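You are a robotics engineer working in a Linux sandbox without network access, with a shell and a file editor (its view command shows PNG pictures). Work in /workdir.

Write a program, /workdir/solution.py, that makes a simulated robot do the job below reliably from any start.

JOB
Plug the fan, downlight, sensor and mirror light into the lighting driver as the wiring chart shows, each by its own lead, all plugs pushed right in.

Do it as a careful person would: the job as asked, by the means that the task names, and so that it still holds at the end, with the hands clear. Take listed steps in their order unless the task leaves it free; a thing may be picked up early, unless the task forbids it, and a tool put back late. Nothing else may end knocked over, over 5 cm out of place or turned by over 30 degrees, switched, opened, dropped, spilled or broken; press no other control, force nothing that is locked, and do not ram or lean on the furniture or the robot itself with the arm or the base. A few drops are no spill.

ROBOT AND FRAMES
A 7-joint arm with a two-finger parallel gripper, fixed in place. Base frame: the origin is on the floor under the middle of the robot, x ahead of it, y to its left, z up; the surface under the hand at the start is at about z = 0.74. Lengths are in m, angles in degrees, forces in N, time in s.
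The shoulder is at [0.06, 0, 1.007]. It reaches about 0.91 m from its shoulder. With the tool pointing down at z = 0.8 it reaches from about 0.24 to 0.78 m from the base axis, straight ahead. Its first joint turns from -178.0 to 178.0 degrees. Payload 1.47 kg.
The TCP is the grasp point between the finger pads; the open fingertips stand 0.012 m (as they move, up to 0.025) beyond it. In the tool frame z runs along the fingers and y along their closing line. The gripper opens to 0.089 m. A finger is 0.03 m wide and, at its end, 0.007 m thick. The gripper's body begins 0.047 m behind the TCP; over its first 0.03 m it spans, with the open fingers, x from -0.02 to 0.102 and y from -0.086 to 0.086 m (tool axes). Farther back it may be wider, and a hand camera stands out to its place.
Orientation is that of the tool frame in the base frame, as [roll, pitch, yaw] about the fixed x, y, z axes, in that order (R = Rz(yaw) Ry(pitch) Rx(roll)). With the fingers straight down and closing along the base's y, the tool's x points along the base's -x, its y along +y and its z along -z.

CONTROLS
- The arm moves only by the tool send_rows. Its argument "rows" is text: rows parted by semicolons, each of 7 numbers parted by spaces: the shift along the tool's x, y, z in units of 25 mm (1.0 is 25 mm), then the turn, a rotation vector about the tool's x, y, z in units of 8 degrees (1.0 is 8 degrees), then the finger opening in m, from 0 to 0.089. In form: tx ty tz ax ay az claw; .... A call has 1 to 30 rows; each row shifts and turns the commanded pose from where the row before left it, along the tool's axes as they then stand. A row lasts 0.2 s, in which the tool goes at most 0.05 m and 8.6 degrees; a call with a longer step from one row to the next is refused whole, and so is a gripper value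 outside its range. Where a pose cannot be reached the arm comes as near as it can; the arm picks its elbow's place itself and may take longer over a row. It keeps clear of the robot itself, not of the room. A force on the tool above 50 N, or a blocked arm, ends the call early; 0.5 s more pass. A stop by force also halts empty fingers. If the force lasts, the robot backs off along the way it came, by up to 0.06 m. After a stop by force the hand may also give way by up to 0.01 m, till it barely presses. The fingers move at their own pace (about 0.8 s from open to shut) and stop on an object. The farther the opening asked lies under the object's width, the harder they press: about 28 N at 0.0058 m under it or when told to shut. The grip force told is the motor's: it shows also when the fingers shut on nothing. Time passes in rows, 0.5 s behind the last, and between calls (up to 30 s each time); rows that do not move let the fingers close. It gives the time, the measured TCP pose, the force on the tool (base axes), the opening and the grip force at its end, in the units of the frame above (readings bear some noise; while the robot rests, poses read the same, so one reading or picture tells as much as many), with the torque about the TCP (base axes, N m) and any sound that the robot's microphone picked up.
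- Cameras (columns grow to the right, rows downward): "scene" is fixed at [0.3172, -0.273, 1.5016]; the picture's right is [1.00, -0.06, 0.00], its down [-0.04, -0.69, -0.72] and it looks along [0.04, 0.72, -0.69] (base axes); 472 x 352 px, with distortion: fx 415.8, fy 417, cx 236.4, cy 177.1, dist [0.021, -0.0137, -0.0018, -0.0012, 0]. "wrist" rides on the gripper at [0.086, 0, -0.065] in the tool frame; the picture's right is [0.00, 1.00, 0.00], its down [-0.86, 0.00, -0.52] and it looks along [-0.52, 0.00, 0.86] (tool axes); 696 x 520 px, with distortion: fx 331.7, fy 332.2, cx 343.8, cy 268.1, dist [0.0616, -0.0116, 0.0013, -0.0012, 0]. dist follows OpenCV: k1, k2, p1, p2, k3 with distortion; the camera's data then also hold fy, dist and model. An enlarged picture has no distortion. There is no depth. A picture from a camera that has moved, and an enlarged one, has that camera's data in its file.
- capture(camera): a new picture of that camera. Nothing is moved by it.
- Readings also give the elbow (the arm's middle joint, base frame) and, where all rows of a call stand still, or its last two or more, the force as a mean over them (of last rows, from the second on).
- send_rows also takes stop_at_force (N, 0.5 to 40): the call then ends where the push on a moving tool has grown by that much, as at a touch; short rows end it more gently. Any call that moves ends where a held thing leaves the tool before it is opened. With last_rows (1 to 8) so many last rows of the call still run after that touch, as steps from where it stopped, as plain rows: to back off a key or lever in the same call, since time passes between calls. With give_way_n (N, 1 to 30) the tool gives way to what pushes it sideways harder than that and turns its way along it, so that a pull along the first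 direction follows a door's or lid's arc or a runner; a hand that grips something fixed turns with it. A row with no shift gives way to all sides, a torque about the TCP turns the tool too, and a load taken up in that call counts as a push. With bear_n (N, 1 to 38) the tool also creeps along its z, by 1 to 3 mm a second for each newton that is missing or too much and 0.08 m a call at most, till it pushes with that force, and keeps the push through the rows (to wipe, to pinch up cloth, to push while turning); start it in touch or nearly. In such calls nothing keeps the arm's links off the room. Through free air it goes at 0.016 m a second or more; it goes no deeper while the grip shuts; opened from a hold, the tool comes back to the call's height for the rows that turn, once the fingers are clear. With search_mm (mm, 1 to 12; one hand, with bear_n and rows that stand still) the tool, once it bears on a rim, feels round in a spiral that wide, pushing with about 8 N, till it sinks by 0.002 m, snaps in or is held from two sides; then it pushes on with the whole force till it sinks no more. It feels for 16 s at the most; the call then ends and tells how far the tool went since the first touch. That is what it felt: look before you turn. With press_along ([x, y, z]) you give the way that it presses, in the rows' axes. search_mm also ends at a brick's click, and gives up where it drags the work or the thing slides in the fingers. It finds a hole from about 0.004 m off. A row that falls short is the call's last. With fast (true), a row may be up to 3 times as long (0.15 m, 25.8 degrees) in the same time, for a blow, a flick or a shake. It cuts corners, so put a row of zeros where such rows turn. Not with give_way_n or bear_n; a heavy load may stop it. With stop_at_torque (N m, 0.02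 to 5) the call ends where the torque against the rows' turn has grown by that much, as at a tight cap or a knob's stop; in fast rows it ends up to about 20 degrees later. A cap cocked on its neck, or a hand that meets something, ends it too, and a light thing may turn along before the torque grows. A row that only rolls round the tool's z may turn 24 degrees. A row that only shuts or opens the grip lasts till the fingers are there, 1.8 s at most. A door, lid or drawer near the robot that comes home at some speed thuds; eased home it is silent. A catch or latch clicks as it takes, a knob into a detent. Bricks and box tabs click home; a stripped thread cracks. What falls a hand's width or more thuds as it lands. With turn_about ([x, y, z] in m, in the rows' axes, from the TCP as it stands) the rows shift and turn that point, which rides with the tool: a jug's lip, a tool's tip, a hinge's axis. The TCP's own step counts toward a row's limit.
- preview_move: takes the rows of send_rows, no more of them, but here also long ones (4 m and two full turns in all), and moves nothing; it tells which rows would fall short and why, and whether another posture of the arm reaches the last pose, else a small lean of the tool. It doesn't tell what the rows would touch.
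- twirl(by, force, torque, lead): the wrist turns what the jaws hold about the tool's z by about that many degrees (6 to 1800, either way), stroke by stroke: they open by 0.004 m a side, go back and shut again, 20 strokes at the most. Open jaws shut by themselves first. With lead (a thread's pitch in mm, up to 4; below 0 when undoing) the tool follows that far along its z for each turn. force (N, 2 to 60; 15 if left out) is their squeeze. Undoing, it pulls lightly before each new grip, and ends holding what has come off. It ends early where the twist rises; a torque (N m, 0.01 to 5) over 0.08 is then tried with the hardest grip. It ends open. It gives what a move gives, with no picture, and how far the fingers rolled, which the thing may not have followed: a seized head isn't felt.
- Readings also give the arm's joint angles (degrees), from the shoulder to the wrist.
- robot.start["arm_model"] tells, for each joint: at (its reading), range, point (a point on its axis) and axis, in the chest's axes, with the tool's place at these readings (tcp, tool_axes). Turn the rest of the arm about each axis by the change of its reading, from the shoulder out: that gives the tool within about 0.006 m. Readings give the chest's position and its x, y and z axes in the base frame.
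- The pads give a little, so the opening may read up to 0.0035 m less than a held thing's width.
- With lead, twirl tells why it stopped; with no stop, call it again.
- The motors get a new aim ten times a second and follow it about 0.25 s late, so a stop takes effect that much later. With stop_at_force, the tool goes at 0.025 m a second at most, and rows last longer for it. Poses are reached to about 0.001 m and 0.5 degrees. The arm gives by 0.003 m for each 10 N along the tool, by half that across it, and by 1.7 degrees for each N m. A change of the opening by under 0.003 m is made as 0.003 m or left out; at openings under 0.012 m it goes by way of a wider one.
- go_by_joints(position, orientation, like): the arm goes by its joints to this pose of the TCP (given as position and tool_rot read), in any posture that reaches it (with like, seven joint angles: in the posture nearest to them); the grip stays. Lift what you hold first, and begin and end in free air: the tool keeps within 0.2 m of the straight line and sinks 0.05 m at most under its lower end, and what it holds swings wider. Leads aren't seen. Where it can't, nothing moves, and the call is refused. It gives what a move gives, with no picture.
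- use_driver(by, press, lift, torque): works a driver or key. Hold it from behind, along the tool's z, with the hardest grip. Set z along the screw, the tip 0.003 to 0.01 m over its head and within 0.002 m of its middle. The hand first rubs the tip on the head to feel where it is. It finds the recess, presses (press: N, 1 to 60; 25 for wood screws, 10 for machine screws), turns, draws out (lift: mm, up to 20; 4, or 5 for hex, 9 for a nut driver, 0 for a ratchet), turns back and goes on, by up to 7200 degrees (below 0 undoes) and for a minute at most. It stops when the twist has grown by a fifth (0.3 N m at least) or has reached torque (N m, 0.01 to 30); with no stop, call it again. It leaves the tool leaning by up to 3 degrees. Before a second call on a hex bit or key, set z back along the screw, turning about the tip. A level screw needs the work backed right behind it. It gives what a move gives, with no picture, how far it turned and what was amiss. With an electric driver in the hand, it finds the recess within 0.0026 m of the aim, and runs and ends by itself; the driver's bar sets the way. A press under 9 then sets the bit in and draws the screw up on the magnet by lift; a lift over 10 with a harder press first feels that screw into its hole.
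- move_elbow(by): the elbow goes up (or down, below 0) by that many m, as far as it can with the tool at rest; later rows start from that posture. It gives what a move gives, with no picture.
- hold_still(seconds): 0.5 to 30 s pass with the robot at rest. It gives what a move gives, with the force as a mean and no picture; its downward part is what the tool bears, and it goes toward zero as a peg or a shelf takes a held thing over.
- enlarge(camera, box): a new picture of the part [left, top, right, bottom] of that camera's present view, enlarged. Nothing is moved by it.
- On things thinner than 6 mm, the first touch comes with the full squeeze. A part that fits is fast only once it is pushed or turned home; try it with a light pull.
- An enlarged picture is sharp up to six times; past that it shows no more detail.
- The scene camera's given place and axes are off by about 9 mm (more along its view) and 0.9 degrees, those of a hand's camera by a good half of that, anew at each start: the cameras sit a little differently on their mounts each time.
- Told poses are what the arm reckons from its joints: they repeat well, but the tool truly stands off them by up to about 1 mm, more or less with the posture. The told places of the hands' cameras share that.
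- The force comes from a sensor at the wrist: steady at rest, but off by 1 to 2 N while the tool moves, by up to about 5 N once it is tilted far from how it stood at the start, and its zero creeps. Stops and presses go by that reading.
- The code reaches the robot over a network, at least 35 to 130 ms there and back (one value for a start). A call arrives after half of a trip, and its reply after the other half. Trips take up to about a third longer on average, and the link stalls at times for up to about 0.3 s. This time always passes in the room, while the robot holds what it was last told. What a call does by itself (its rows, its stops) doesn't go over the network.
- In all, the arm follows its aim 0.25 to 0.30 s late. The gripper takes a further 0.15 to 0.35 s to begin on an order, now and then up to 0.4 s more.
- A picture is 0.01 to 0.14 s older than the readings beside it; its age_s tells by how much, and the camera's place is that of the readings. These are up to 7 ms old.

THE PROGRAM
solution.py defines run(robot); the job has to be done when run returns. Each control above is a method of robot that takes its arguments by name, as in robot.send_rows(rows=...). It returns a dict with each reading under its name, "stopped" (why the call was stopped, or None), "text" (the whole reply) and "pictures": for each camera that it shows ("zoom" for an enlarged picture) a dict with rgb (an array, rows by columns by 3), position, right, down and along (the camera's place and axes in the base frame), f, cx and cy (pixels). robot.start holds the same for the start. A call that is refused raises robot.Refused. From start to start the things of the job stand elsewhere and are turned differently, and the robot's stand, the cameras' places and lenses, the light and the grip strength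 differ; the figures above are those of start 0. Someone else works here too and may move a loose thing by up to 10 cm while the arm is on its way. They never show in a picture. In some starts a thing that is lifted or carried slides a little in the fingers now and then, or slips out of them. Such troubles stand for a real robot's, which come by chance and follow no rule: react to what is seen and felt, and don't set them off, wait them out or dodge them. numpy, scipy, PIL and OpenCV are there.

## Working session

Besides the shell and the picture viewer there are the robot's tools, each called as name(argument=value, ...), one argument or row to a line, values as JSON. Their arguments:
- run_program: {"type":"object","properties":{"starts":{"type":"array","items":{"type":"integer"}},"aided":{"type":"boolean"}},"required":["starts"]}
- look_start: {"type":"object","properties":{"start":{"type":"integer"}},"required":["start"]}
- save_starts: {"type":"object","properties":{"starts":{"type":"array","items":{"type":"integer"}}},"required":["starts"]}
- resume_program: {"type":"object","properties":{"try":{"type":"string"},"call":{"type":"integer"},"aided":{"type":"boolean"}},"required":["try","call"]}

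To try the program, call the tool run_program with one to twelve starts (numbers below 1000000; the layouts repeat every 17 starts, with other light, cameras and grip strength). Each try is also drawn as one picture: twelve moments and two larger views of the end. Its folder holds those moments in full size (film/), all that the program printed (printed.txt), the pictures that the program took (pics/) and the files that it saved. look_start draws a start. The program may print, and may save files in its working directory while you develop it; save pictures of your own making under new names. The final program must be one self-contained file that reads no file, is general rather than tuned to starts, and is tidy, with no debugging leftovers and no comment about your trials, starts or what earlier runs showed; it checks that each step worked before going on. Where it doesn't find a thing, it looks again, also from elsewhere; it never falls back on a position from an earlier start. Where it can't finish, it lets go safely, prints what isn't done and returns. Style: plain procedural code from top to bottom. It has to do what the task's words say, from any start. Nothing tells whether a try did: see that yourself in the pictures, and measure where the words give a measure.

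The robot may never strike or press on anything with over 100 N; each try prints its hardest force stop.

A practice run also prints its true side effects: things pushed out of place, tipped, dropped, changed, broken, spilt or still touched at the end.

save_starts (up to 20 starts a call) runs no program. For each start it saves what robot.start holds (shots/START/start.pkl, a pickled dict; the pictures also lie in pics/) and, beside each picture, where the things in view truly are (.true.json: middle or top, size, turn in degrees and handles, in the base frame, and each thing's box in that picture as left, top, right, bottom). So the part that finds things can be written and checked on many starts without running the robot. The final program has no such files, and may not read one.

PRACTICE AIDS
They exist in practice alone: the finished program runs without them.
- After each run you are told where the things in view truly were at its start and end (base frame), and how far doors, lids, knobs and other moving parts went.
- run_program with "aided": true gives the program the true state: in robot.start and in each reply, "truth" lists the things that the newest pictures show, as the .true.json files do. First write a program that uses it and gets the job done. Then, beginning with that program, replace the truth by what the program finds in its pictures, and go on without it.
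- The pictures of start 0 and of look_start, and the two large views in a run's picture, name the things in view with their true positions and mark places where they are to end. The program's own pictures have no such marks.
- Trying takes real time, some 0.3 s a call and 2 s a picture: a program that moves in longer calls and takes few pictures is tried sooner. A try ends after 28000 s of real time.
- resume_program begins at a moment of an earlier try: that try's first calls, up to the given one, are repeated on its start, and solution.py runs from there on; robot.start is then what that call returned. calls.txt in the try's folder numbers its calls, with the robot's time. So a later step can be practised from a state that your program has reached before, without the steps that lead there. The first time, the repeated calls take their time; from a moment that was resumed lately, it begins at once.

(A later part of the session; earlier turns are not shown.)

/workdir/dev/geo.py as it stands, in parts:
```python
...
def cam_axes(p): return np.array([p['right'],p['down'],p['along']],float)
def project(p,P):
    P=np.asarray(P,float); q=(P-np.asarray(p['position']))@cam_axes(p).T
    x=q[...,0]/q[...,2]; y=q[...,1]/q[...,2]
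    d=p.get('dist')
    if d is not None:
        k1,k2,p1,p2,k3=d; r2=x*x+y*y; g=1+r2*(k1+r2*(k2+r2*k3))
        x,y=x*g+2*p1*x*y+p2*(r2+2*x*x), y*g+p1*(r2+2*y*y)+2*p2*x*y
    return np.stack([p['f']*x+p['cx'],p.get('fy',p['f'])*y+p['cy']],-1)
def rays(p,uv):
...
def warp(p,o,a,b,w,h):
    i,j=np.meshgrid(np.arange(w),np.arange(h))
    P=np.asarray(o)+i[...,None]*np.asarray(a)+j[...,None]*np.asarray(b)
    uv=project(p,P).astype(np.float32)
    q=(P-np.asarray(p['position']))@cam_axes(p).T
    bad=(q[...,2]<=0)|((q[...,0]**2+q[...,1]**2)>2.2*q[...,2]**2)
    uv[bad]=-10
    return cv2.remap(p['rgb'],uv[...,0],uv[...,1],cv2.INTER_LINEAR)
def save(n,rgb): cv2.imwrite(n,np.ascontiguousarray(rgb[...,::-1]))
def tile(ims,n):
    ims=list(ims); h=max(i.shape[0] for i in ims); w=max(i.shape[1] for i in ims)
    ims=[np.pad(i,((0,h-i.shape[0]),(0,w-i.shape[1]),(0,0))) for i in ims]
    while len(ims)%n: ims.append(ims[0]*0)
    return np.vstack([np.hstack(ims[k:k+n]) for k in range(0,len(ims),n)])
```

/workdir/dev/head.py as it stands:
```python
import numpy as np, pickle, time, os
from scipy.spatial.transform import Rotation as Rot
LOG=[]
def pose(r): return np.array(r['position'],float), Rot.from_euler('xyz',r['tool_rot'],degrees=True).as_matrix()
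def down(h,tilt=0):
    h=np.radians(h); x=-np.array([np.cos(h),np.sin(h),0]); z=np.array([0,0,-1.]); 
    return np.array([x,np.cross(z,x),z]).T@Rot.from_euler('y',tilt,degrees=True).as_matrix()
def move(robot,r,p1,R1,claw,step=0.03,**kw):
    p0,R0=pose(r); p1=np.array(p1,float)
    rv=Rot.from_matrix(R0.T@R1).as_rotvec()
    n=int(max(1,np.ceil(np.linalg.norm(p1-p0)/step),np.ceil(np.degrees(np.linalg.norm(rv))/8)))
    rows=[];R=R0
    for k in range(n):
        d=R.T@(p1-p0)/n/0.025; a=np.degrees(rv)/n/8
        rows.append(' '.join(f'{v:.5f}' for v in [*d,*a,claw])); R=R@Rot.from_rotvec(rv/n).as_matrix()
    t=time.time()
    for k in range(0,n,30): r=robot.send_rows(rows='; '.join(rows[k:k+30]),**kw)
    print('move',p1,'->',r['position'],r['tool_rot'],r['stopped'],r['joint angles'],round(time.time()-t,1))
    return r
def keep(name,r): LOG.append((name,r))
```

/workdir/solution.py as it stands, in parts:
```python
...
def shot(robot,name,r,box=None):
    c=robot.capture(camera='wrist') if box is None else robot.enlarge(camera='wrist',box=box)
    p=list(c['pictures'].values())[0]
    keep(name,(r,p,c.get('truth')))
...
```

View /workdir/view/a.png

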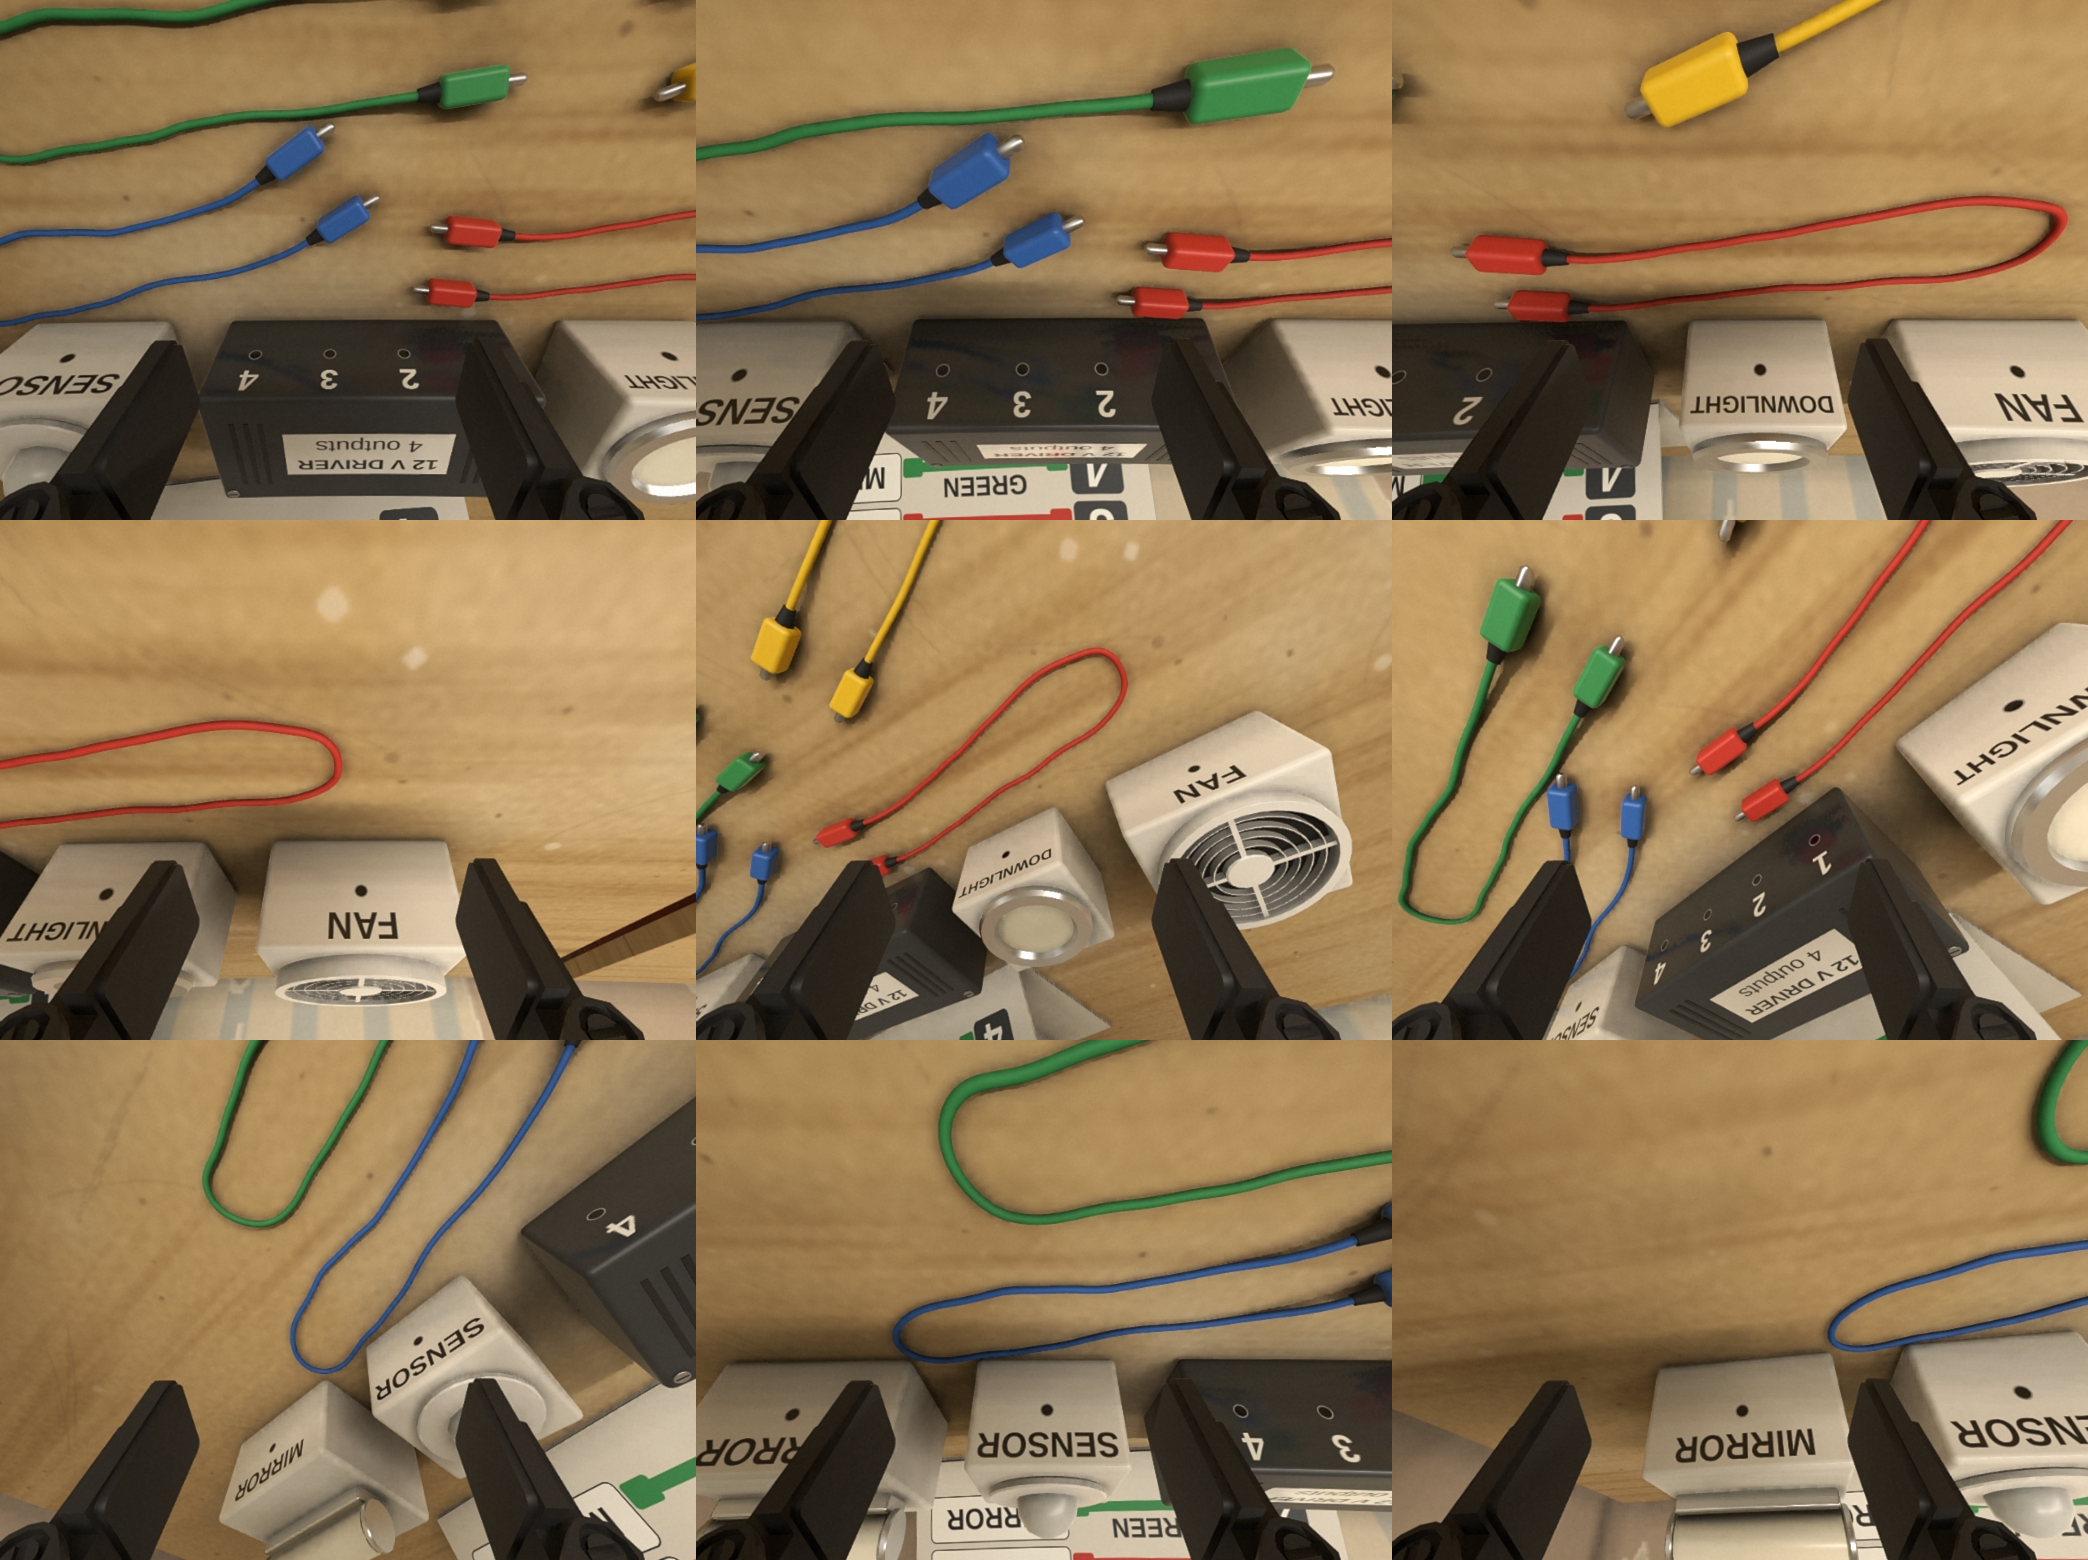

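View /workdir/view/b.png

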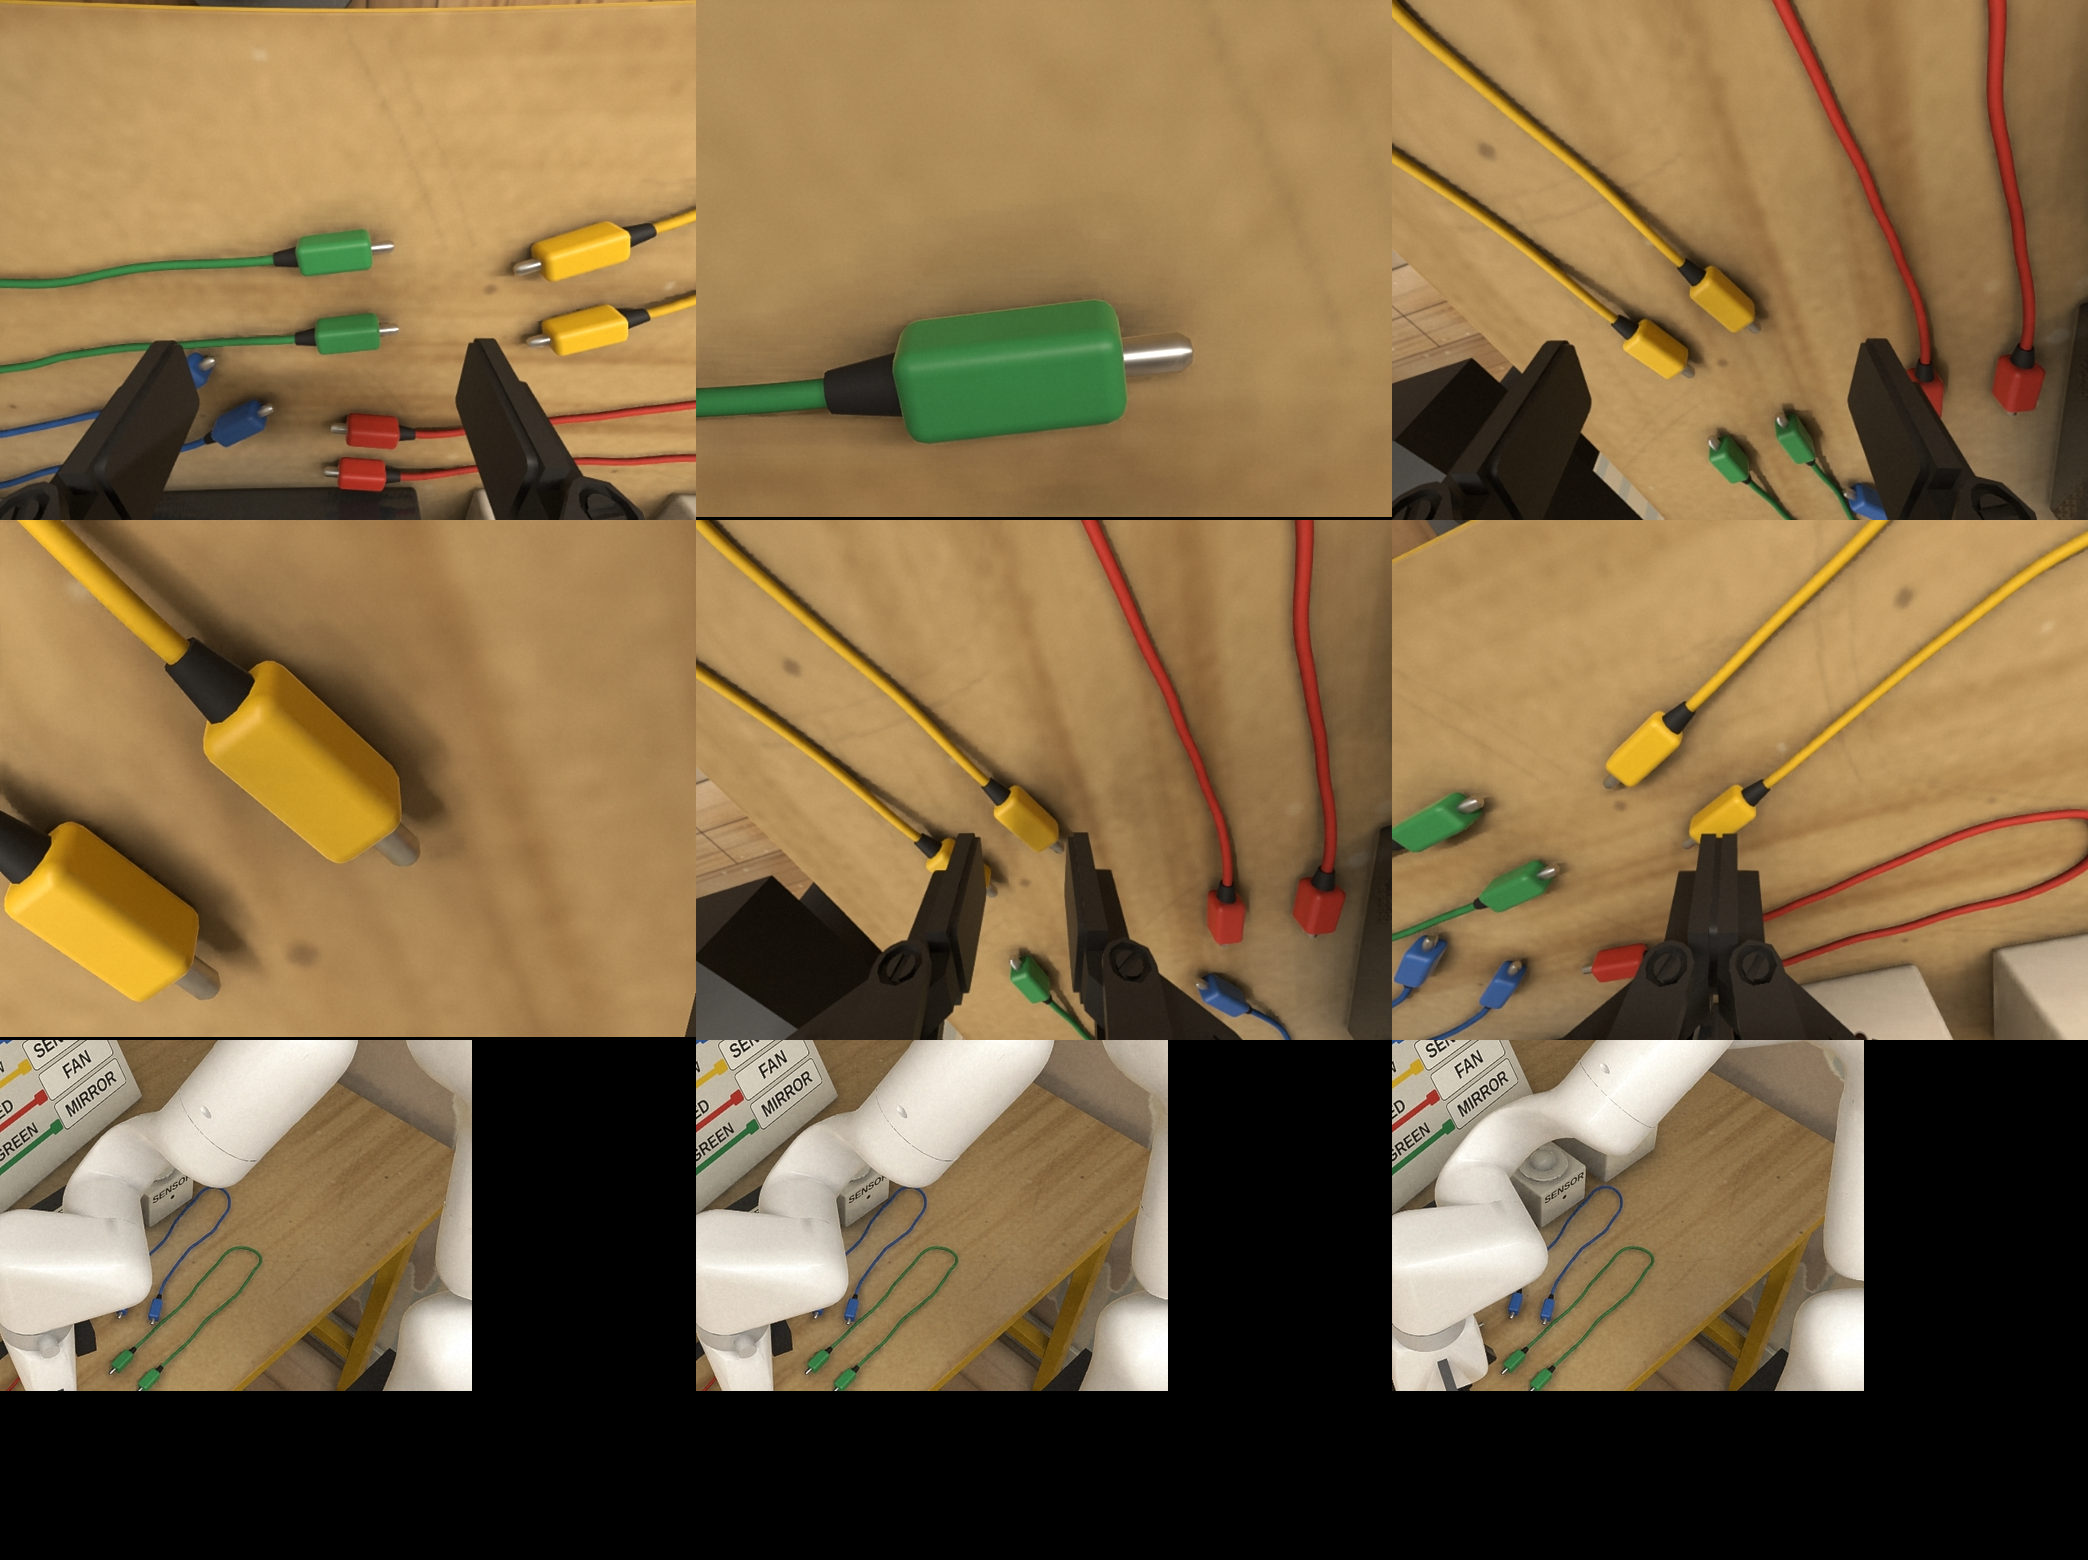

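```bash
cd /workdir; cat > dev/ba0.py <<'EOF'
import sys; sys.path.insert(0,'dev')
from geo import *
from scipy.optimize import least_squares
from scipy.spatial.transform import Rotation as Rot
L=dict(pickle.load(open('runs/004_start5/log.pkl','rb')))
W,H=696,520
obs={0:{'4':(255,355),'3':(330,353),'2':(404,353),'S':(68,358),'D':(669,356)},
1:{'4':(942,370),'3':(1022,369),'2':(1102,369),'S':(739,375)},
2:{'2':(1484,374),'D':(1760,369),'F':(2017,371)},
3:{'D':(106,893),'F':(361,890)},
4:{'D':(1005,854),'F':(1194,768)},
5:{'1':(1814,840),'2':(1757,880),'3':(1707,914),'4':(1665,945),'D':(2013,706)},
6:{'4':(596,1214),'S':(418,1340),'M':(272,1447)},
7:{'M':(792,1414),'S':(1046,1409),'4':(1240,1410),'3':(1325,1411)},
8:{'M':(1742,1410),'S':(2023,1392)}}
O=[]
for k,o in obs.items():
    r,p,_=L[f'v{k}']; g=cv2.cvtColor(p['rgb'],cv2.COLOR_RGB2GRAY).astype(float)
    for n,(u,v) in o.items():
        u%=W; v%=H
        for it in range(3):
            ui,vi=int(round(u)),int(round(v)); rad=10 if k<4 or k>6 else 9
            if k==5 and n=='D': rad=13
            if k in(4,) or (k==6 and n=='M'): rad=6
            w=g[vi-rad:vi+rad+1,ui-rad:ui+rad+1]; m=np.median(w)
            a=np.clip((w-m-12) if n in '1234' else (m*0.7-w),0,None)
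            if n in '1234': a[-3:]=0
            j,i=np.mgrid[-rad:rad+1,-rad:rad+1]
            if n in '1234':
                pts=np.c_[i[a>0],j[a>0]].astype(np.float32); e=cv2.fitEllipse(pts); u,v=ui+e[0][0],vi+e[0][1]
            else: u,v=ui+(a*i).sum()/a.sum(),vi+(a*j).sum()/a.sum()
        O.append((k,n,u,v))
names='FD1234SM'
def cam(k,x):
    p=dict(L[f'v{k}'][1]); A=cam_axes(p); A2=Rot.from_rotvec(x[3:6]).as_matrix()@A
    p['position']=p['position']+x[:3]@A; p['right'],p['down'],p['along']=A2; return p
def res(x):
    return np.concatenate([project(cam(k,x),x[6:].reshape(-1,3)[names.index(n)])-(u,v) for k,n,u,v in O]+[x[:3]/0.005*0.3,x[3:6]/0.01*0.3])
x0=np.r_[np.zeros(6),np.array([[0.53,y,0.765] for y in (0.39,0.24,0.14,0.1,0.06,0.02,-0.1,-0.25)]).ravel()]
s=least_squares(res,x0,loss='soft_l1')
np.set_printoptions(precision=4,suppress=True)
print(s.x[:3]*1000,np.degrees(s.x[3:6])); print(s.x[6:].reshape(-1,3)); 
for o,e in zip(O,s.fun.reshape(-1,2)): print(o[:2],e.round(1),end='; ')
print(np.sqrt(np.diag(np.linalg.inv(s.jac.T@s.jac)))[:9]*0.5)
pickle.dump(s.x,open('dev/x5.pkl','wb'))
X=s.x[6:].reshape(-1,3); xf=X[:,0].mean()
ims=[]
for k,yc in ((3,X[0,1]),(2,X[1,1]),(1,X[3:5,1].mean()),(7,X[6,1]),(8,X[7,1])):
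    im=warp(cam(k,s.x),[xf,yc+0.09,0.85],[0,-0.0004,0],[0,0,-0.0004],450,300).copy()
    for z in np.arange(0.74,0.851,0.01): cv2.line(im,(0,int(round((0.85-z)/0.0004))),(20,int(round((0.85-z)/0.0004))),(255,0,255),1)
    for y in np.arange(0,450,25): cv2.line(im,(y,280),(y,300),(255,0,255),1)
    ims.append(im)
save('view/a.png',tile(ims,3))
for k in range(9):
    r,p,_=L[f'v{k}']; R=Rot.from_euler('xyz',r['tool_rot'],degrees=True).as_matrix()
    print(R.T@(p['position']-r['position']), (cam_axes(p)@R).ravel())
EOF
python3 dev/ba0.py
```

```text
[ 6.2096 -0.3241 -1.4851] [-0.0336 -0.046  -0.1324]
[[ 0.5244  0.4154  0.7759]
 [ 0.5245  0.2705  0.776 ]
 [ 0.5389  0.1531  0.7583]
 [ 0.5246  0.1135  0.7761]
 [ 0.5244  0.0675  0.7762]
 [ 0.5247  0.0214  0.7761]
 [ 0.5246 -0.0897  0.7761]
 [ 0.5246 -0.2348  0.7763]]
(0, '4') [-0. -0.]; (0, '3') [0.2 0.1]; (0, '2') [0.1 0.1]; (0, 'S') [-0.2  0.1]; (0, 'D') [ 0.1 -0. ]; (1, '4') [ 0.1 -0.2]; (1, '3') [0.3 0.1]; (1, '2') [ 0.2 -0. ]; (1, 'S') [ 0.2 -0.2]; (2, '2') [ 0.2 -0.3]; (2, 'D') [ 0.1 -0.3]; (2, 'F') [ 0.1 -0.5]; (3, 'D') [0.3 0.4]; (3, 'F') [0.1 0.4]; (4, 'D') [-0.3  0.1]; (4, 'F') [-0.1  0.2]; (5, '1') [ 0. -0.]; (5, '2') [-0.5  0.5]; (5, '3') [-0.4  0.2]; (5, '4') [-0.5  0.5]; (5, 'D') [-0.2  0.1]; (6, '4') [ 0.7 -0.3]; (6, 'S') [ 0.2 -0.1]; (6, 'M') [ 0.1 -0.2]; (7, 'M') [-0.1 -0.2]; (7, 'S') [-0.3 -0.3]; (7, '4') [-0.7 -0.3]; (7, '3') [-0.2 -0.2]; (8, 'M') [-0.   0.2]; (8, 'S') [0.2 0.3]; [   nan 0.0007 0.0004 0.0029 0.0009 0.0008 0.0004 0.0003 0.0005]
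[ 0.0864  0.     -0.0646] [-0.0005  1.     -0.0016 -0.8542 -0.0013 -0.52   -0.52    0.0012  0.8542]
[ 0.0862  0.0001 -0.065 ] [-0.0014  1.     -0.0009 -0.8545 -0.0017 -0.5194 -0.5194 -0.      0.8545]
[ 0.086 -0.    -0.065] [-0.0009  1.     -0.0008 -0.8545 -0.0012 -0.5196 -0.5196  0.0002  0.8545]
[ 0.0866 -0.     -0.0647] [-0.0004  1.     -0.0009 -0.855  -0.0007 -0.5186 -0.5186  0.0005  0.8551]
[ 0.0868  0.0002 -0.0648] [ 0.0001  1.     -0.0009 -0.8557 -0.0003 -0.5176 -0.5176  0.0009  0.8556]
[ 0.0866  0.0001 -0.0648] [-0.0012  0.9999 -0.0029 -0.8555 -0.0026 -0.5178 -0.5179  0.0019  0.8555]
[ 0.0868 -0.0001 -0.065 ] [-0.0018  1.     -0.0015 -0.8553 -0.0024 -0.5182 -0.5182  0.0004  0.8553]
[ 0.0865  0.0002 -0.0653] [-0.0006  1.     -0.0013 -0.8548 -0.0011 -0.5188 -0.5188  0.0009  0.8548]
[ 0.0864  0.0002 -0.065 ] [-0.0012  0.9999 -0.0011 -0.8547 -0.0017 -0.5193 -0.5192  0.0003  0.8547]/workdir/dev/ba0.py:44: RuntimeWarning: invalid value encountered in sqrt
  print(np.sqrt(np.diag(np.linalg.inv(s.jac.T@s.jac)))[:9]*0.5)
```

View /workdir/view/a.png

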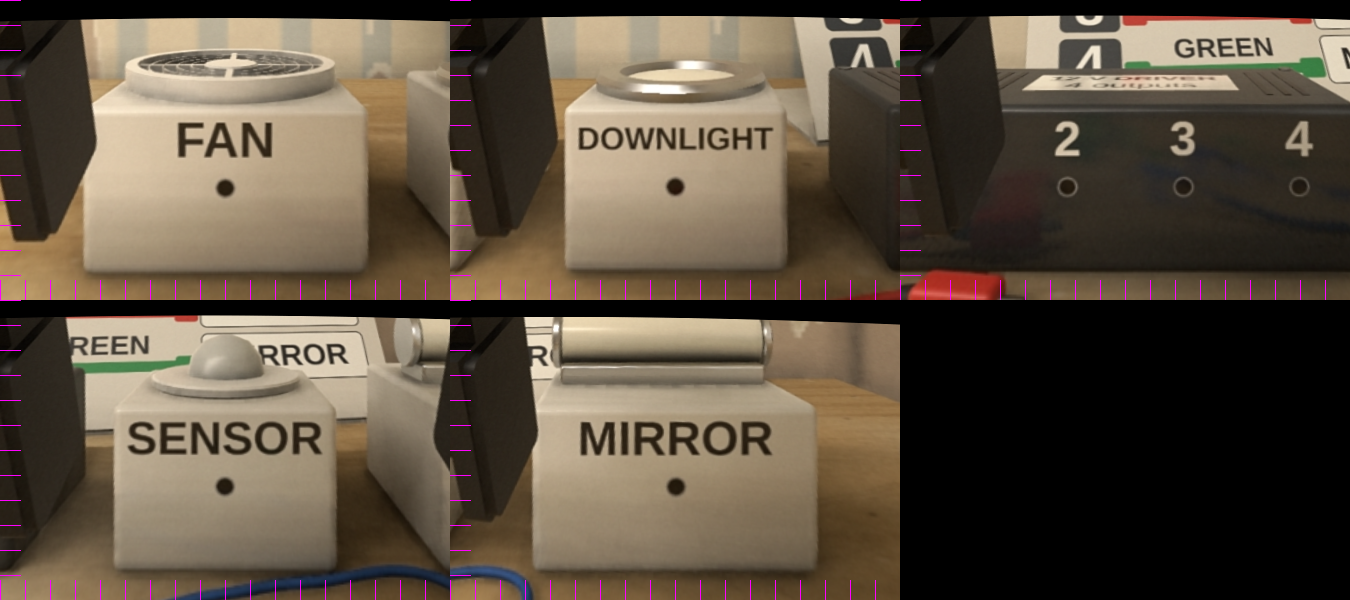

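```bash
cd /workdir; cat > dev/col0.py <<'EOF'
import sys; sys.path.insert(0,'dev')
from geo import *
np.set_printoptions(precision=2,suppress=True)
ims=[]
for i in range(17):
    s=pickle.load(open(f'shots/{i}/start.pkl','rb')); p=s['pictures']['wrist']; rgb=p['rgb'].astype(np.float32)
    T=json.load(open(f'shots/{i}/pics/000_wrist.true.json'))['things']
    g=cv2.GaussianBlur(rgb,(0,0),1.0)+4
    ch=np.log(g[...,[0,2]]/g[...,1:2])
    pl=[t for t in T if 'plug' in t['name']]
    if not pl: continue
    c=np.mean([t['centre'] for t in pl],0)
    w=warp({**p,'rgb':g},c+[0.08,0.08,-0.007],[0,-0.002,0],[-0.002,0,0],80,80).reshape(-1,3); w=w[w[:,1]>0]
    tab=np.median(w,0); t0=np.log(tab[[0,2]]/tab[1])
    out=f'{i} table {tab.round()} '
    seen=set()
    for t in pl:
        if t['name'] in seen: continue
        b=t['box']; sub=(ch[max(b[1],0):b[3],max(b[0],0):b[2]]-t0).reshape(-1,2)
        if len(sub)<50: continue
        seen.add(t['name'])
        d={'red':sub[:,0],'blue':sub[:,1],'green':-sub[:,0],'yellow':-sub[:,1]}[t['name'].split()[0]]
        out+=f"{t['name'][0]}{np.median(sub[d>np.percentile(d,75)],0)} "
    print(out)
    Hh,_,_=np.histogram2d((ch[...,1]-t0[1]).ravel(),(ch[...,0]-t0[0]).ravel(),bins=[260,260],range=[[-2,2],[-2,2]])
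    im=cv2.applyColorMap(np.clip(np.log1p(Hh)*45,0,255).astype(np.uint8),cv2.COLORMAP_JET)[...,::-1].copy()
    cv2.putText(im,str(i),(5,20),0,0.7,(255,255,255),2); ims.append(im)
save('view/a.png',tile(ims,6))
EOF
python3 dev/col0.py
```

```text
0 table [141. 128.  90.] b[-0.66  0.86] y[ 0.04 -0.93] r[0.91 0.13] g[-0.88 -0.19] Traceback (most recent call last):
  File "/workdir/dev/col0.py", line 19, in <module>
    b=t['box']; sub=(ch[max(b[1],0):b[3],max(b[0],0):b[2]]-t0).reshape(-1,2)
      ~^^^^^^^
KeyError: 'box'
```

View /workdir/view/a.png

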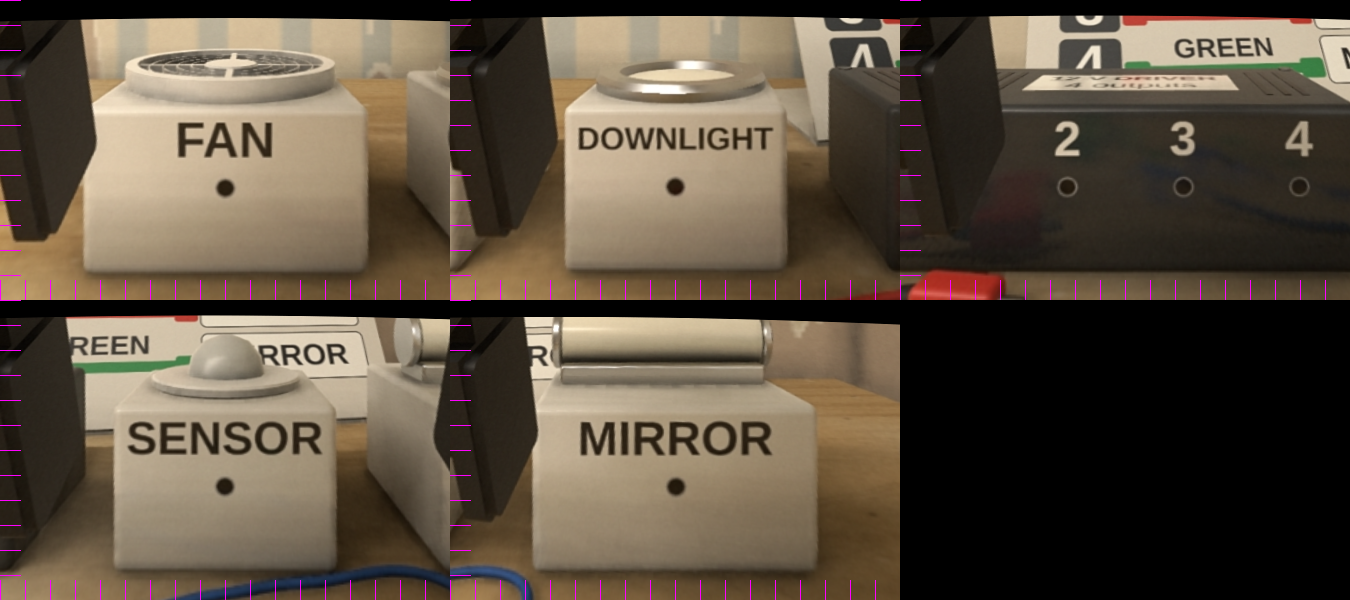

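```bash
cd /workdir; sed -i "s/if t\['name'\] in seen: continue/if t['name'] in seen or 'box' not in t: continue/" dev/col0.py; python3 dev/col0.py
```

```text
0 table [141. 128.  90.] b[-0.66  0.86] y[ 0.04 -0.93] r[0.91 0.13] g[-0.88 -0.19] 
1 table [106.  85.  56.] b[-0.72  0.91] r[0.93 0.16] g[-0.94 -0.16] 
2 table [141. 108.  69.] b[-0.6   0.84] y[ 0.01 -0.93] r[0.87 0.13] g[-0.92 -0.17] 
3 table [175. 128.  81.] b[-0.67  0.85] y[ 0.03 -0.93] r[0.79 0.13] g[-0.87 -0.17] 
4 table [171. 134.  89.] b[-0.6   0.84] r[0.95 0.05] g[-0.83 -0.2 ] 
5 table [171. 134.  87.] b[-0.66  0.88] y[ 0.02 -0.83] r[0.85 0.17] g[-0.9  -0.14] 
6 table [157. 122.  81.] b[-0.63  0.84] y[ 0.02 -0.94] r[0.91 0.11] g[-0.83 -0.19] 
7 table [162. 135.  92.] b[-0.61  0.83] y[ 0.04 -0.99] g[-0.83 -0.2 ] 
8 table [149. 119.  79.] b[-0.6   0.83] y[ 0.01 -0.9 ] r[0.84 0.13] g[-0.81 -0.16] 
9 table [160. 129.  86.] b[-0.55  0.83] y[ 0.02 -0.87] r[0.82 0.14] g[-0.78 -0.15] 
10 table [153. 122.  82.] b[-0.65  0.85] y[ 0.02 -0.75] r[0.84 0.17] g[-0.89 -0.16] 
11 table [161. 128.  86.] b[-0.64  0.85] y[ 0.03 -0.93] r[0.87 0.12] 
12 table [158. 125.  82.] b[-0.65  0.85] g[-0.88 -0.17] 
13 table [173. 141.  97.] b[-0.62  0.85] g[-0.81 -0.17] 
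14 table [163. 132.  88.] b[-0.6   0.84] y[ 0.04 -0.88] r[0.85 0.14] g[-0.87 -0.18] 
15 table [149. 119.  83.] b[-0.63  0.85] y[ 0.03 -0.93] r[0.87 0.14] g[-0.9  -0.19] 
16 table [143. 115.  77.] b[-0.66  0.87] y[ 0.03 -1.02] r[0.91 0.15] g[-0.83 -0.21] 
```

```bash
cd /workdir; cat > dev/plug0.py <<'EOF'
import sys; sys.path.insert(0,'dev')
from geo import *
from scipy.optimize import least_squares
from scipy.spatial.transform import Rotation as Rot
np.set_printoptions(precision=4,suppress=True,linewidth=200)
L=dict(pickle.load(open('runs/004_start5/log.pkl','rb'))); x5=pickle.load(open('dev/x5.pkl','rb'))
def cam(k,x=x5):
    p=dict(L[k][1]); A=cam_axes(p); A2=Rot.from_rotvec(x[3:6]).as_matrix()@A
    p['position']=p['position']+x[:3]@A; p['right'],p['down'],p['along']=A2; return p
HUE={'blue':(-0.63,0.85),'yellow':(0.03,-0.92),'red':(0.87,0.14),'green':(-0.85,-0.17)}
tab=np.array([171,134,87.]); t0=np.log(tab[[0,2]]/tab[1])
def mask(p,col):
    g=cv2.GaussianBlur(p['rgb'].astype(np.float32),(0,0),0.8)+4
    ch=np.log(g[...,[0,2]]/g[...,1:2])-t0
    h=np.array(HUE[col]); a=ch@h/(h@h); b=np.abs(ch[...,0]*h[1]-ch[...,1]*h[0])/(h@h)
    return ((a>0.5)&(b<0.45*a)).astype(np.uint8)
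def planes(p,col,c):
    m=mask(p,col); px=p['f']/np.linalg.norm(c-p['position'])
    k=int(0.007*px)|1; K=cv2.getStructuringElement(cv2.MORPH_ELLIPSE,(k,k))
    o=cv2.morphologyEx(m,cv2.MORPH_OPEN,K); n,lab=cv2.connectedComponents(o); u,v=project(p,c).astype(int)
    o=cv2.dilate((lab==lab[v,u]).astype(np.uint8),K)&m
    ct=max(cv2.findContours(o,cv2.RETR_EXTERNAL,cv2.CHAIN_APPROX_NONE)[0],key=len)[:,0].astype(float)
    th=np.arange(48)*np.pi/24; d=np.c_[np.cos(th),np.sin(th)]
    e=ct[(ct@d.T).argmax(0)]+0.3*d; t=np.c_[-d[:,1],d[:,0]]
    n=np.cross(rays(p,e),rays(p,e+t)); n/=np.linalg.norm(n,axis=1,keepdims=True)
    n*=-np.sign(n@(c-p['position']))[:,None]
    return n,n@p['position']
def res(x,pl,half,r):
    R=Rot.from_euler('xyz',[x[5],x[4],x[3]]).as_matrix()
    return np.concatenate([(n@x[:3]+np.abs(n@R)@(half-r)+r-d)*1000 for n,d in pl])
if __name__=='__main__':
  for col,c,h,vs in (('green',[0.338,0.13,0.749],97,['p0','p0z','v5']),('yellow',[0.379,0.245,0.749],-70,['p0','p1','p1z','v2','v4']),('green',[0.382,0.136,0.749],97,['p0','v0','v1','v5']),('red',[0.499,0.146,0.749],-97,['v0','v1','v2','v5']),('blue',[0.447,0.075,0.749],60,['v0','v1','v5'])):
    c=np.array(c); pl=[planes(cam(k),col,c) for k in vs]
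    s=least_squares(lambda x:res(x,pl,x[6:9],x[9]),np.r_[c,np.radians(h),0,0,0.015,0.007,0.007,0.002],x_scale=[1e-3]*3+[.1]*3+[1e-3]*4,loss='soft_l1',f_scale=0.3)
    print(col,s.x[:3],np.degrees(s.x[3:6]),s.x[6:]*1000,np.std(s.fun))
    for k,q in zip(vs,pl):
        s=least_squares(lambda x:res(np.r_[x,0,0],[q],np.array([0.015,0.007,0.007]),0.002),np.r_[c,np.radians(h)],x_scale=[1e-3]*3+[.1],loss='soft_l1',f_scale=0.3)
        print('    ',k,s.x[:3],np.degrees(s.x[3]).round(1),np.std(s.fun).round(2))
EOF
python3 dev/plug0.py
```

```text
green [0.3384 0.1313 0.746 ] [97.4673 -0.5848  0.2366] [15.0506  6.8015  7.2348  3.2171] 0.20572034256665617
     p0 [0.3416 0.1311 0.7398] 97.2 0.35
     p0z [0.3411 0.1313 0.7411] 97.3 0.24
     v5 [0.3351 0.1267 0.7367] 97.7 0.33
yellow [0.3796 0.2455 0.7462] [-67.8428   0.0069   0.3669] [15.0604  7.0781  7.2871  3.4211] 0.4594921133115337
     p0 [0.3835 0.2507 0.7412] -68.1 0.32
     p1 [0.3784 0.2421 0.741 ] -67.0 0.35
     p1z [0.3781 0.2416 0.7407] -67.7 0.29
     v2 [0.3812 0.2448 0.7415] -68.6 0.22
     v4 [0.3795 0.2407 0.7384] -67.4 0.49
green [0.3819 0.1368 0.7465] [97.9953 -1.1088  1.0304] [14.6715  6.5756  6.992   2.7909] 0.28517434426373645
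     p0 [0.388  0.137  0.7398] 97.1 0.4
     v0 [0.3827 0.1417 0.7327] 98.4 0.14
     v1 [0.3848 0.1406 0.7398] 97.6 0.27
     v5 [0.3808 0.1321 0.736 ] 98.0 0.38
red [0.4992 0.1462 0.7474] [-96.2357   0.97     3.3021] [14.8414  7.1628  7.1496  3.4178] 0.3569292674389044
     v0 [0.5068 0.1504 0.7363] -94.8 0.44
     v1 [0.507  0.1494 0.7425] -98.3 0.34
     v2 [0.5076 0.1404 0.7423] -98.6 0.35
     v5 [0.505  0.1423 0.7366] -97.0 0.19
blue [0.4479 0.0757 0.7464] [119.755   89.5535  85.6249] [ 7.2622 15.521   6.7943  3.4285] 0.2842814649222864
     v0 [0.4506 0.0759 0.7394] 123.5 0.47
     v1 [0.4517 0.0757 0.7429] 124.2 0.36
     v5 [0.4497 0.0701 0.739 ] 124.9 0.43
```

```bash
cd /workdir; cat >> dev/head.py <<'EOF'
def shot(robot,name,r,box=None,cam='wrist'):
    c=robot.capture(camera=cam) if box is None else robot.enlarge(camera=cam,box=box)
    p=list(c['pictures'].values())[0]
    keep(name,(r,p,c.get('truth')))
    return c.get('truth')
def tell(r): print('   ',' | '.join(l for l in r['text'].split('\n') if not l.startswith(('chest','elbow','joint'))))
EOF
cp dev/head.py solution.py; cat >> solution.py <<'EOF'
def hv(h): return np.array([np.cos(np.radians(h)),np.sin(np.radians(h)),0])
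def run(robot):
    r=robot.start
    r=move(robot,r,[0.40,0.30,0.80],down(-68),0.026)
    r=move(robot,r,[0.42,0.30,0.775],down(-68),0.026)
    r=move(robot,r,[0.42,0.30,0.755],down(-68),0.026,step=0.001,stop_at_force=3); tell(r)
    r=move(robot,r,[0.42,0.30,0.80],down(-68),0.026)
    for c,h,s,nm in (([0.3796,0.2455,0],-67.8,[0.5246,0.1135,0.776],'a'),):
        g=np.array(c)-0.007*hv(h)
        r=move(robot,r,g+[0,0,0.80],down(h),0.026); shot(robot,nm+'0',r)
        r=move(robot,r,g+[0,0,0.767],down(h),0.026,step=0.01); tell(r); shot(robot,nm+'1',r)
        r=robot.send_rows(rows='0 0 0 0 0 0 0.0'); tell(r); shot(robot,nm+'2',r,[250,270,440,470])
        r=move(robot,r,g+[0,0,0.82],down(h),0.0,step=0.01); tell(r); shot(robot,nm+'3',r)
        s=np.array(s)+[0,0,0.020]
        r=move(robot,r,s+[-0.06,0,0.02],down(0),0.0,step=0.015); tell(r); shot(robot,nm+'4',r)
        r=move(robot,r,s+[-0.042,0,0.0],down(0),0.0,step=0.01); tell(r); shot(robot,nm+'5',r,[250,270,440,470])
        r=move(robot,r,s+[-0.018,0,0.0],down(0),0.0,step=0.001,stop_at_force=4); tell(r); shot(robot,nm+'6',r,[250,270,440,470])
        r=robot.send_rows(rows='0 0 0 0 0 0 0;0 0 0 0 0 0 0;0 0 0 0 0 0 0',bear_n=20,search_mm=4,press_along=[-1,0,0]); tell(r); shot(robot,nm+'7',r,[250,270,440,470])
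        r=robot.send_rows(rows='0 0 0 0 0 0 0.024'); tell(r); shot(robot,nm+'8',r,[250,270,440,470])
        p,R=pose(r)
        r=move(robot,r,p+[0,0,0.06],down(0),0.024,step=0.01); tell(r); print(shot(robot,nm+'9',r))
    pickle.dump(LOG,open('log.pkl','wb'))
EOF
```

```text
(no output)
```

run_program(
  starts=[5],
  aided=true,
)

```text
start 5: the program ran to its end; ended at 28 s after 24 calls; force stops 0; side effects: none; picture: runs/005_start5/film.png
truly, at the start (base frame, m): blue lead middle [0.48, -0.071, 0.743]; blue plug middle [0.411, 0.051, 0.747], turned 166.0 degrees; blue plug middle [0.447, 0.075, 0.747], turned 108.0 degrees; yellow lead middle [0.304, 0.372, 0.743]; yellow plug middle [0.338, 0.229, 0.747], turned -158.0 degrees; yellow plug middle [0.379, 0.245, 0.747], turned 68.0 degrees; red lead middle [0.468, 0.292, 0.743]; red plug middle [0.456, 0.151, 0.747], turned 60.0 degrees; red plug middle [0.499, 0.146, 0.747], turned 90.0 degrees; green lead middle [0.378, -0.012, 0.743]; green plug middle [0.338, 0.13, 0.747], turned -113.0 degrees; green plug middle [0.382, 0.136, 0.747], turned -164.0 degrees
truly, at the end (base frame, m): blue lead middle [0.48, -0.071, 0.743]; blue plug middle [0.411, 0.051, 0.747], turned 166.0 degrees; blue plug middle [0.447, 0.075, 0.747], turned 108.0 degrees; yellow lead middle [0.376, 0.219, 0.749]; yellow plug middle [0.283, 0.107, 0.747], turned -144.0 degrees; yellow plug middle [0.509, 0.113, 0.777], turned 8.0 degrees; red lead middle [0.468, 0.292, 0.743]; red plug middle [0.455, 0.151, 0.747], turned 22.0 degrees; red plug middle [0.499, 0.146, 0.747], turned 90.0 degrees; green lead middle [0.378, -0.012, 0.743]; green plug middle [0.338, 0.13, 0.747], turned -20.0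 degrees; green plug middle [0.382, 0.136, 0.747], turned -164.0 degrees; wiring chart middle [0.811, -0.014, 0.873], turned -81.0 degrees
7973] | tool_rot: [-179.5, -3.2, 179.9] | contact_force: [-0.2, -0.2, 0.3] | mean force: [-0.35, -0.13, 0.29] | wrist_torque: [0.03, -0.04, 0.0] | grip_width: 0.0239 | grasp_force: 0.1
move [0.5037 0.1132 0.8573] -> [0.5036, 0.113, 0.8567] [179.8, -0.2, 179.9] None [44.1, 7.7, -30.3, 128.5, 5.8, 45.2, -170.0] 0.8
    time_s: 27.6 | position: [0.5036, 0.113, 0.8567] | tool_rot: [179.8, -0.2, 179.9] | contact_force: [-0.2, -0.2, 0.3] | wrist_torque: [0.04, -0.03, 0.01] | grip_width: 0.0239 | grasp_force: 0.2
[{'name': 'blue lead', 'centre': [0.48, -0.071, 0.743], 'corners': [[0.522, -0.171, 0.742], [0.46, 0.056, 0.747], [0.424, 0.032, 0.747], [0.489, -0.175, 0.742]], 'top_z': 0.747}, {'name': 'blue plug', 'centre': [0.411, 0.051, 0.747], 'size': [0.014, 0.014, 0.05], 'yaw': 166.0, 'tilt': 90, 'foot_top_z': [0.74, 0.754]}, {'name': 'blue plug', 'centre': [0.447, 0.075, 0.747], 'size': [0.014, 0.014, 0.05], 'yaw': 108.0, 'tilt': 90, 'foot_top_z': [0.74, 0.754]}, {'name': 'yellow lead', 'centre': [0.376, 0.219, 0.749], 'corners': [[0.41, 0.312, 0.742], [0.366, 0.306, 0.742], [0.285, 0.129, 0.747], [0.487, 0.113, 0.778]], 'top_z': 0.778}, {'name': 'yellow plug', 'centre': [0.283, 0.107, 0.747], 'size': [0.014, 0.014, 0.05], 'yaw': -144.0, 'tilt': 90, 'foot_top_z': [0.74, 0.754]}, {'name': 'yellow plug', 'centre': [0.509, 0.113, 0.777], 'size': [0.014, 0.014, 0.05], 'yaw': 8.0, 'tilt': 88, 'foot_top_z': [0.769, 0.785]}, {'name': 'red lead', 'centre': [0.468, 0.292, 0.743], 'corners': [[0.502, 0.168, 0.747], [0.469, 0.397, 0.742], [0.436, 0.395, 0.742], [0.458, 0.174, 0.747]], 'top_z': 0.747}, {'name': 'red plug', 'centre': [0.455, 0.151, 0.747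], 'size': [0.014, 0.014, 0.05], 'yaw': 22.0, 'tilt': 90, 'foot_top_z': [0.74, 0.754]}, {'name': 'red plug', 'centre': [0.499, 0.146, 0.747], 'size': [0.014, 0.014, 0.05], 'yaw': 90.0, 'tilt': 90, 'foot_top_z': [0.74, 0.754]}, {'name': 'green lead', 'centre': [0.378, -0.012, 0.743], 'corners': [[0.412, -0.111, 0.742], [0.385, 0.113, 0.747], [0.341, 0.108, 0.747], [0.379, -0.122, 0.742]], 'top_z': 0.747}, {'name': 'green plug', 'centre': [0.338, 0.13, 0.747], 'size': [0.014, 0.014, 0.05], 'yaw': -20.0, 'tilt': 90, 'foot_top_z': [0.74, 0.754]}, {'name': 'green plug', 'centre': [0.382, 0.136, 0.747], 'size': [0.014, 0.014, 0.05], 'yaw': -164.0, 'tilt': 90, 'foot_top_z': [0.74, 0.754]}, {'name': 'wiring chart', 'centre': [0.811, -0.014, 0.873], 'size': [0.42, 0.193, 0.265], 'yaw': -81.0, 'tilt': 0, 'foot_top_z': [0.74, 1.005]}]
```

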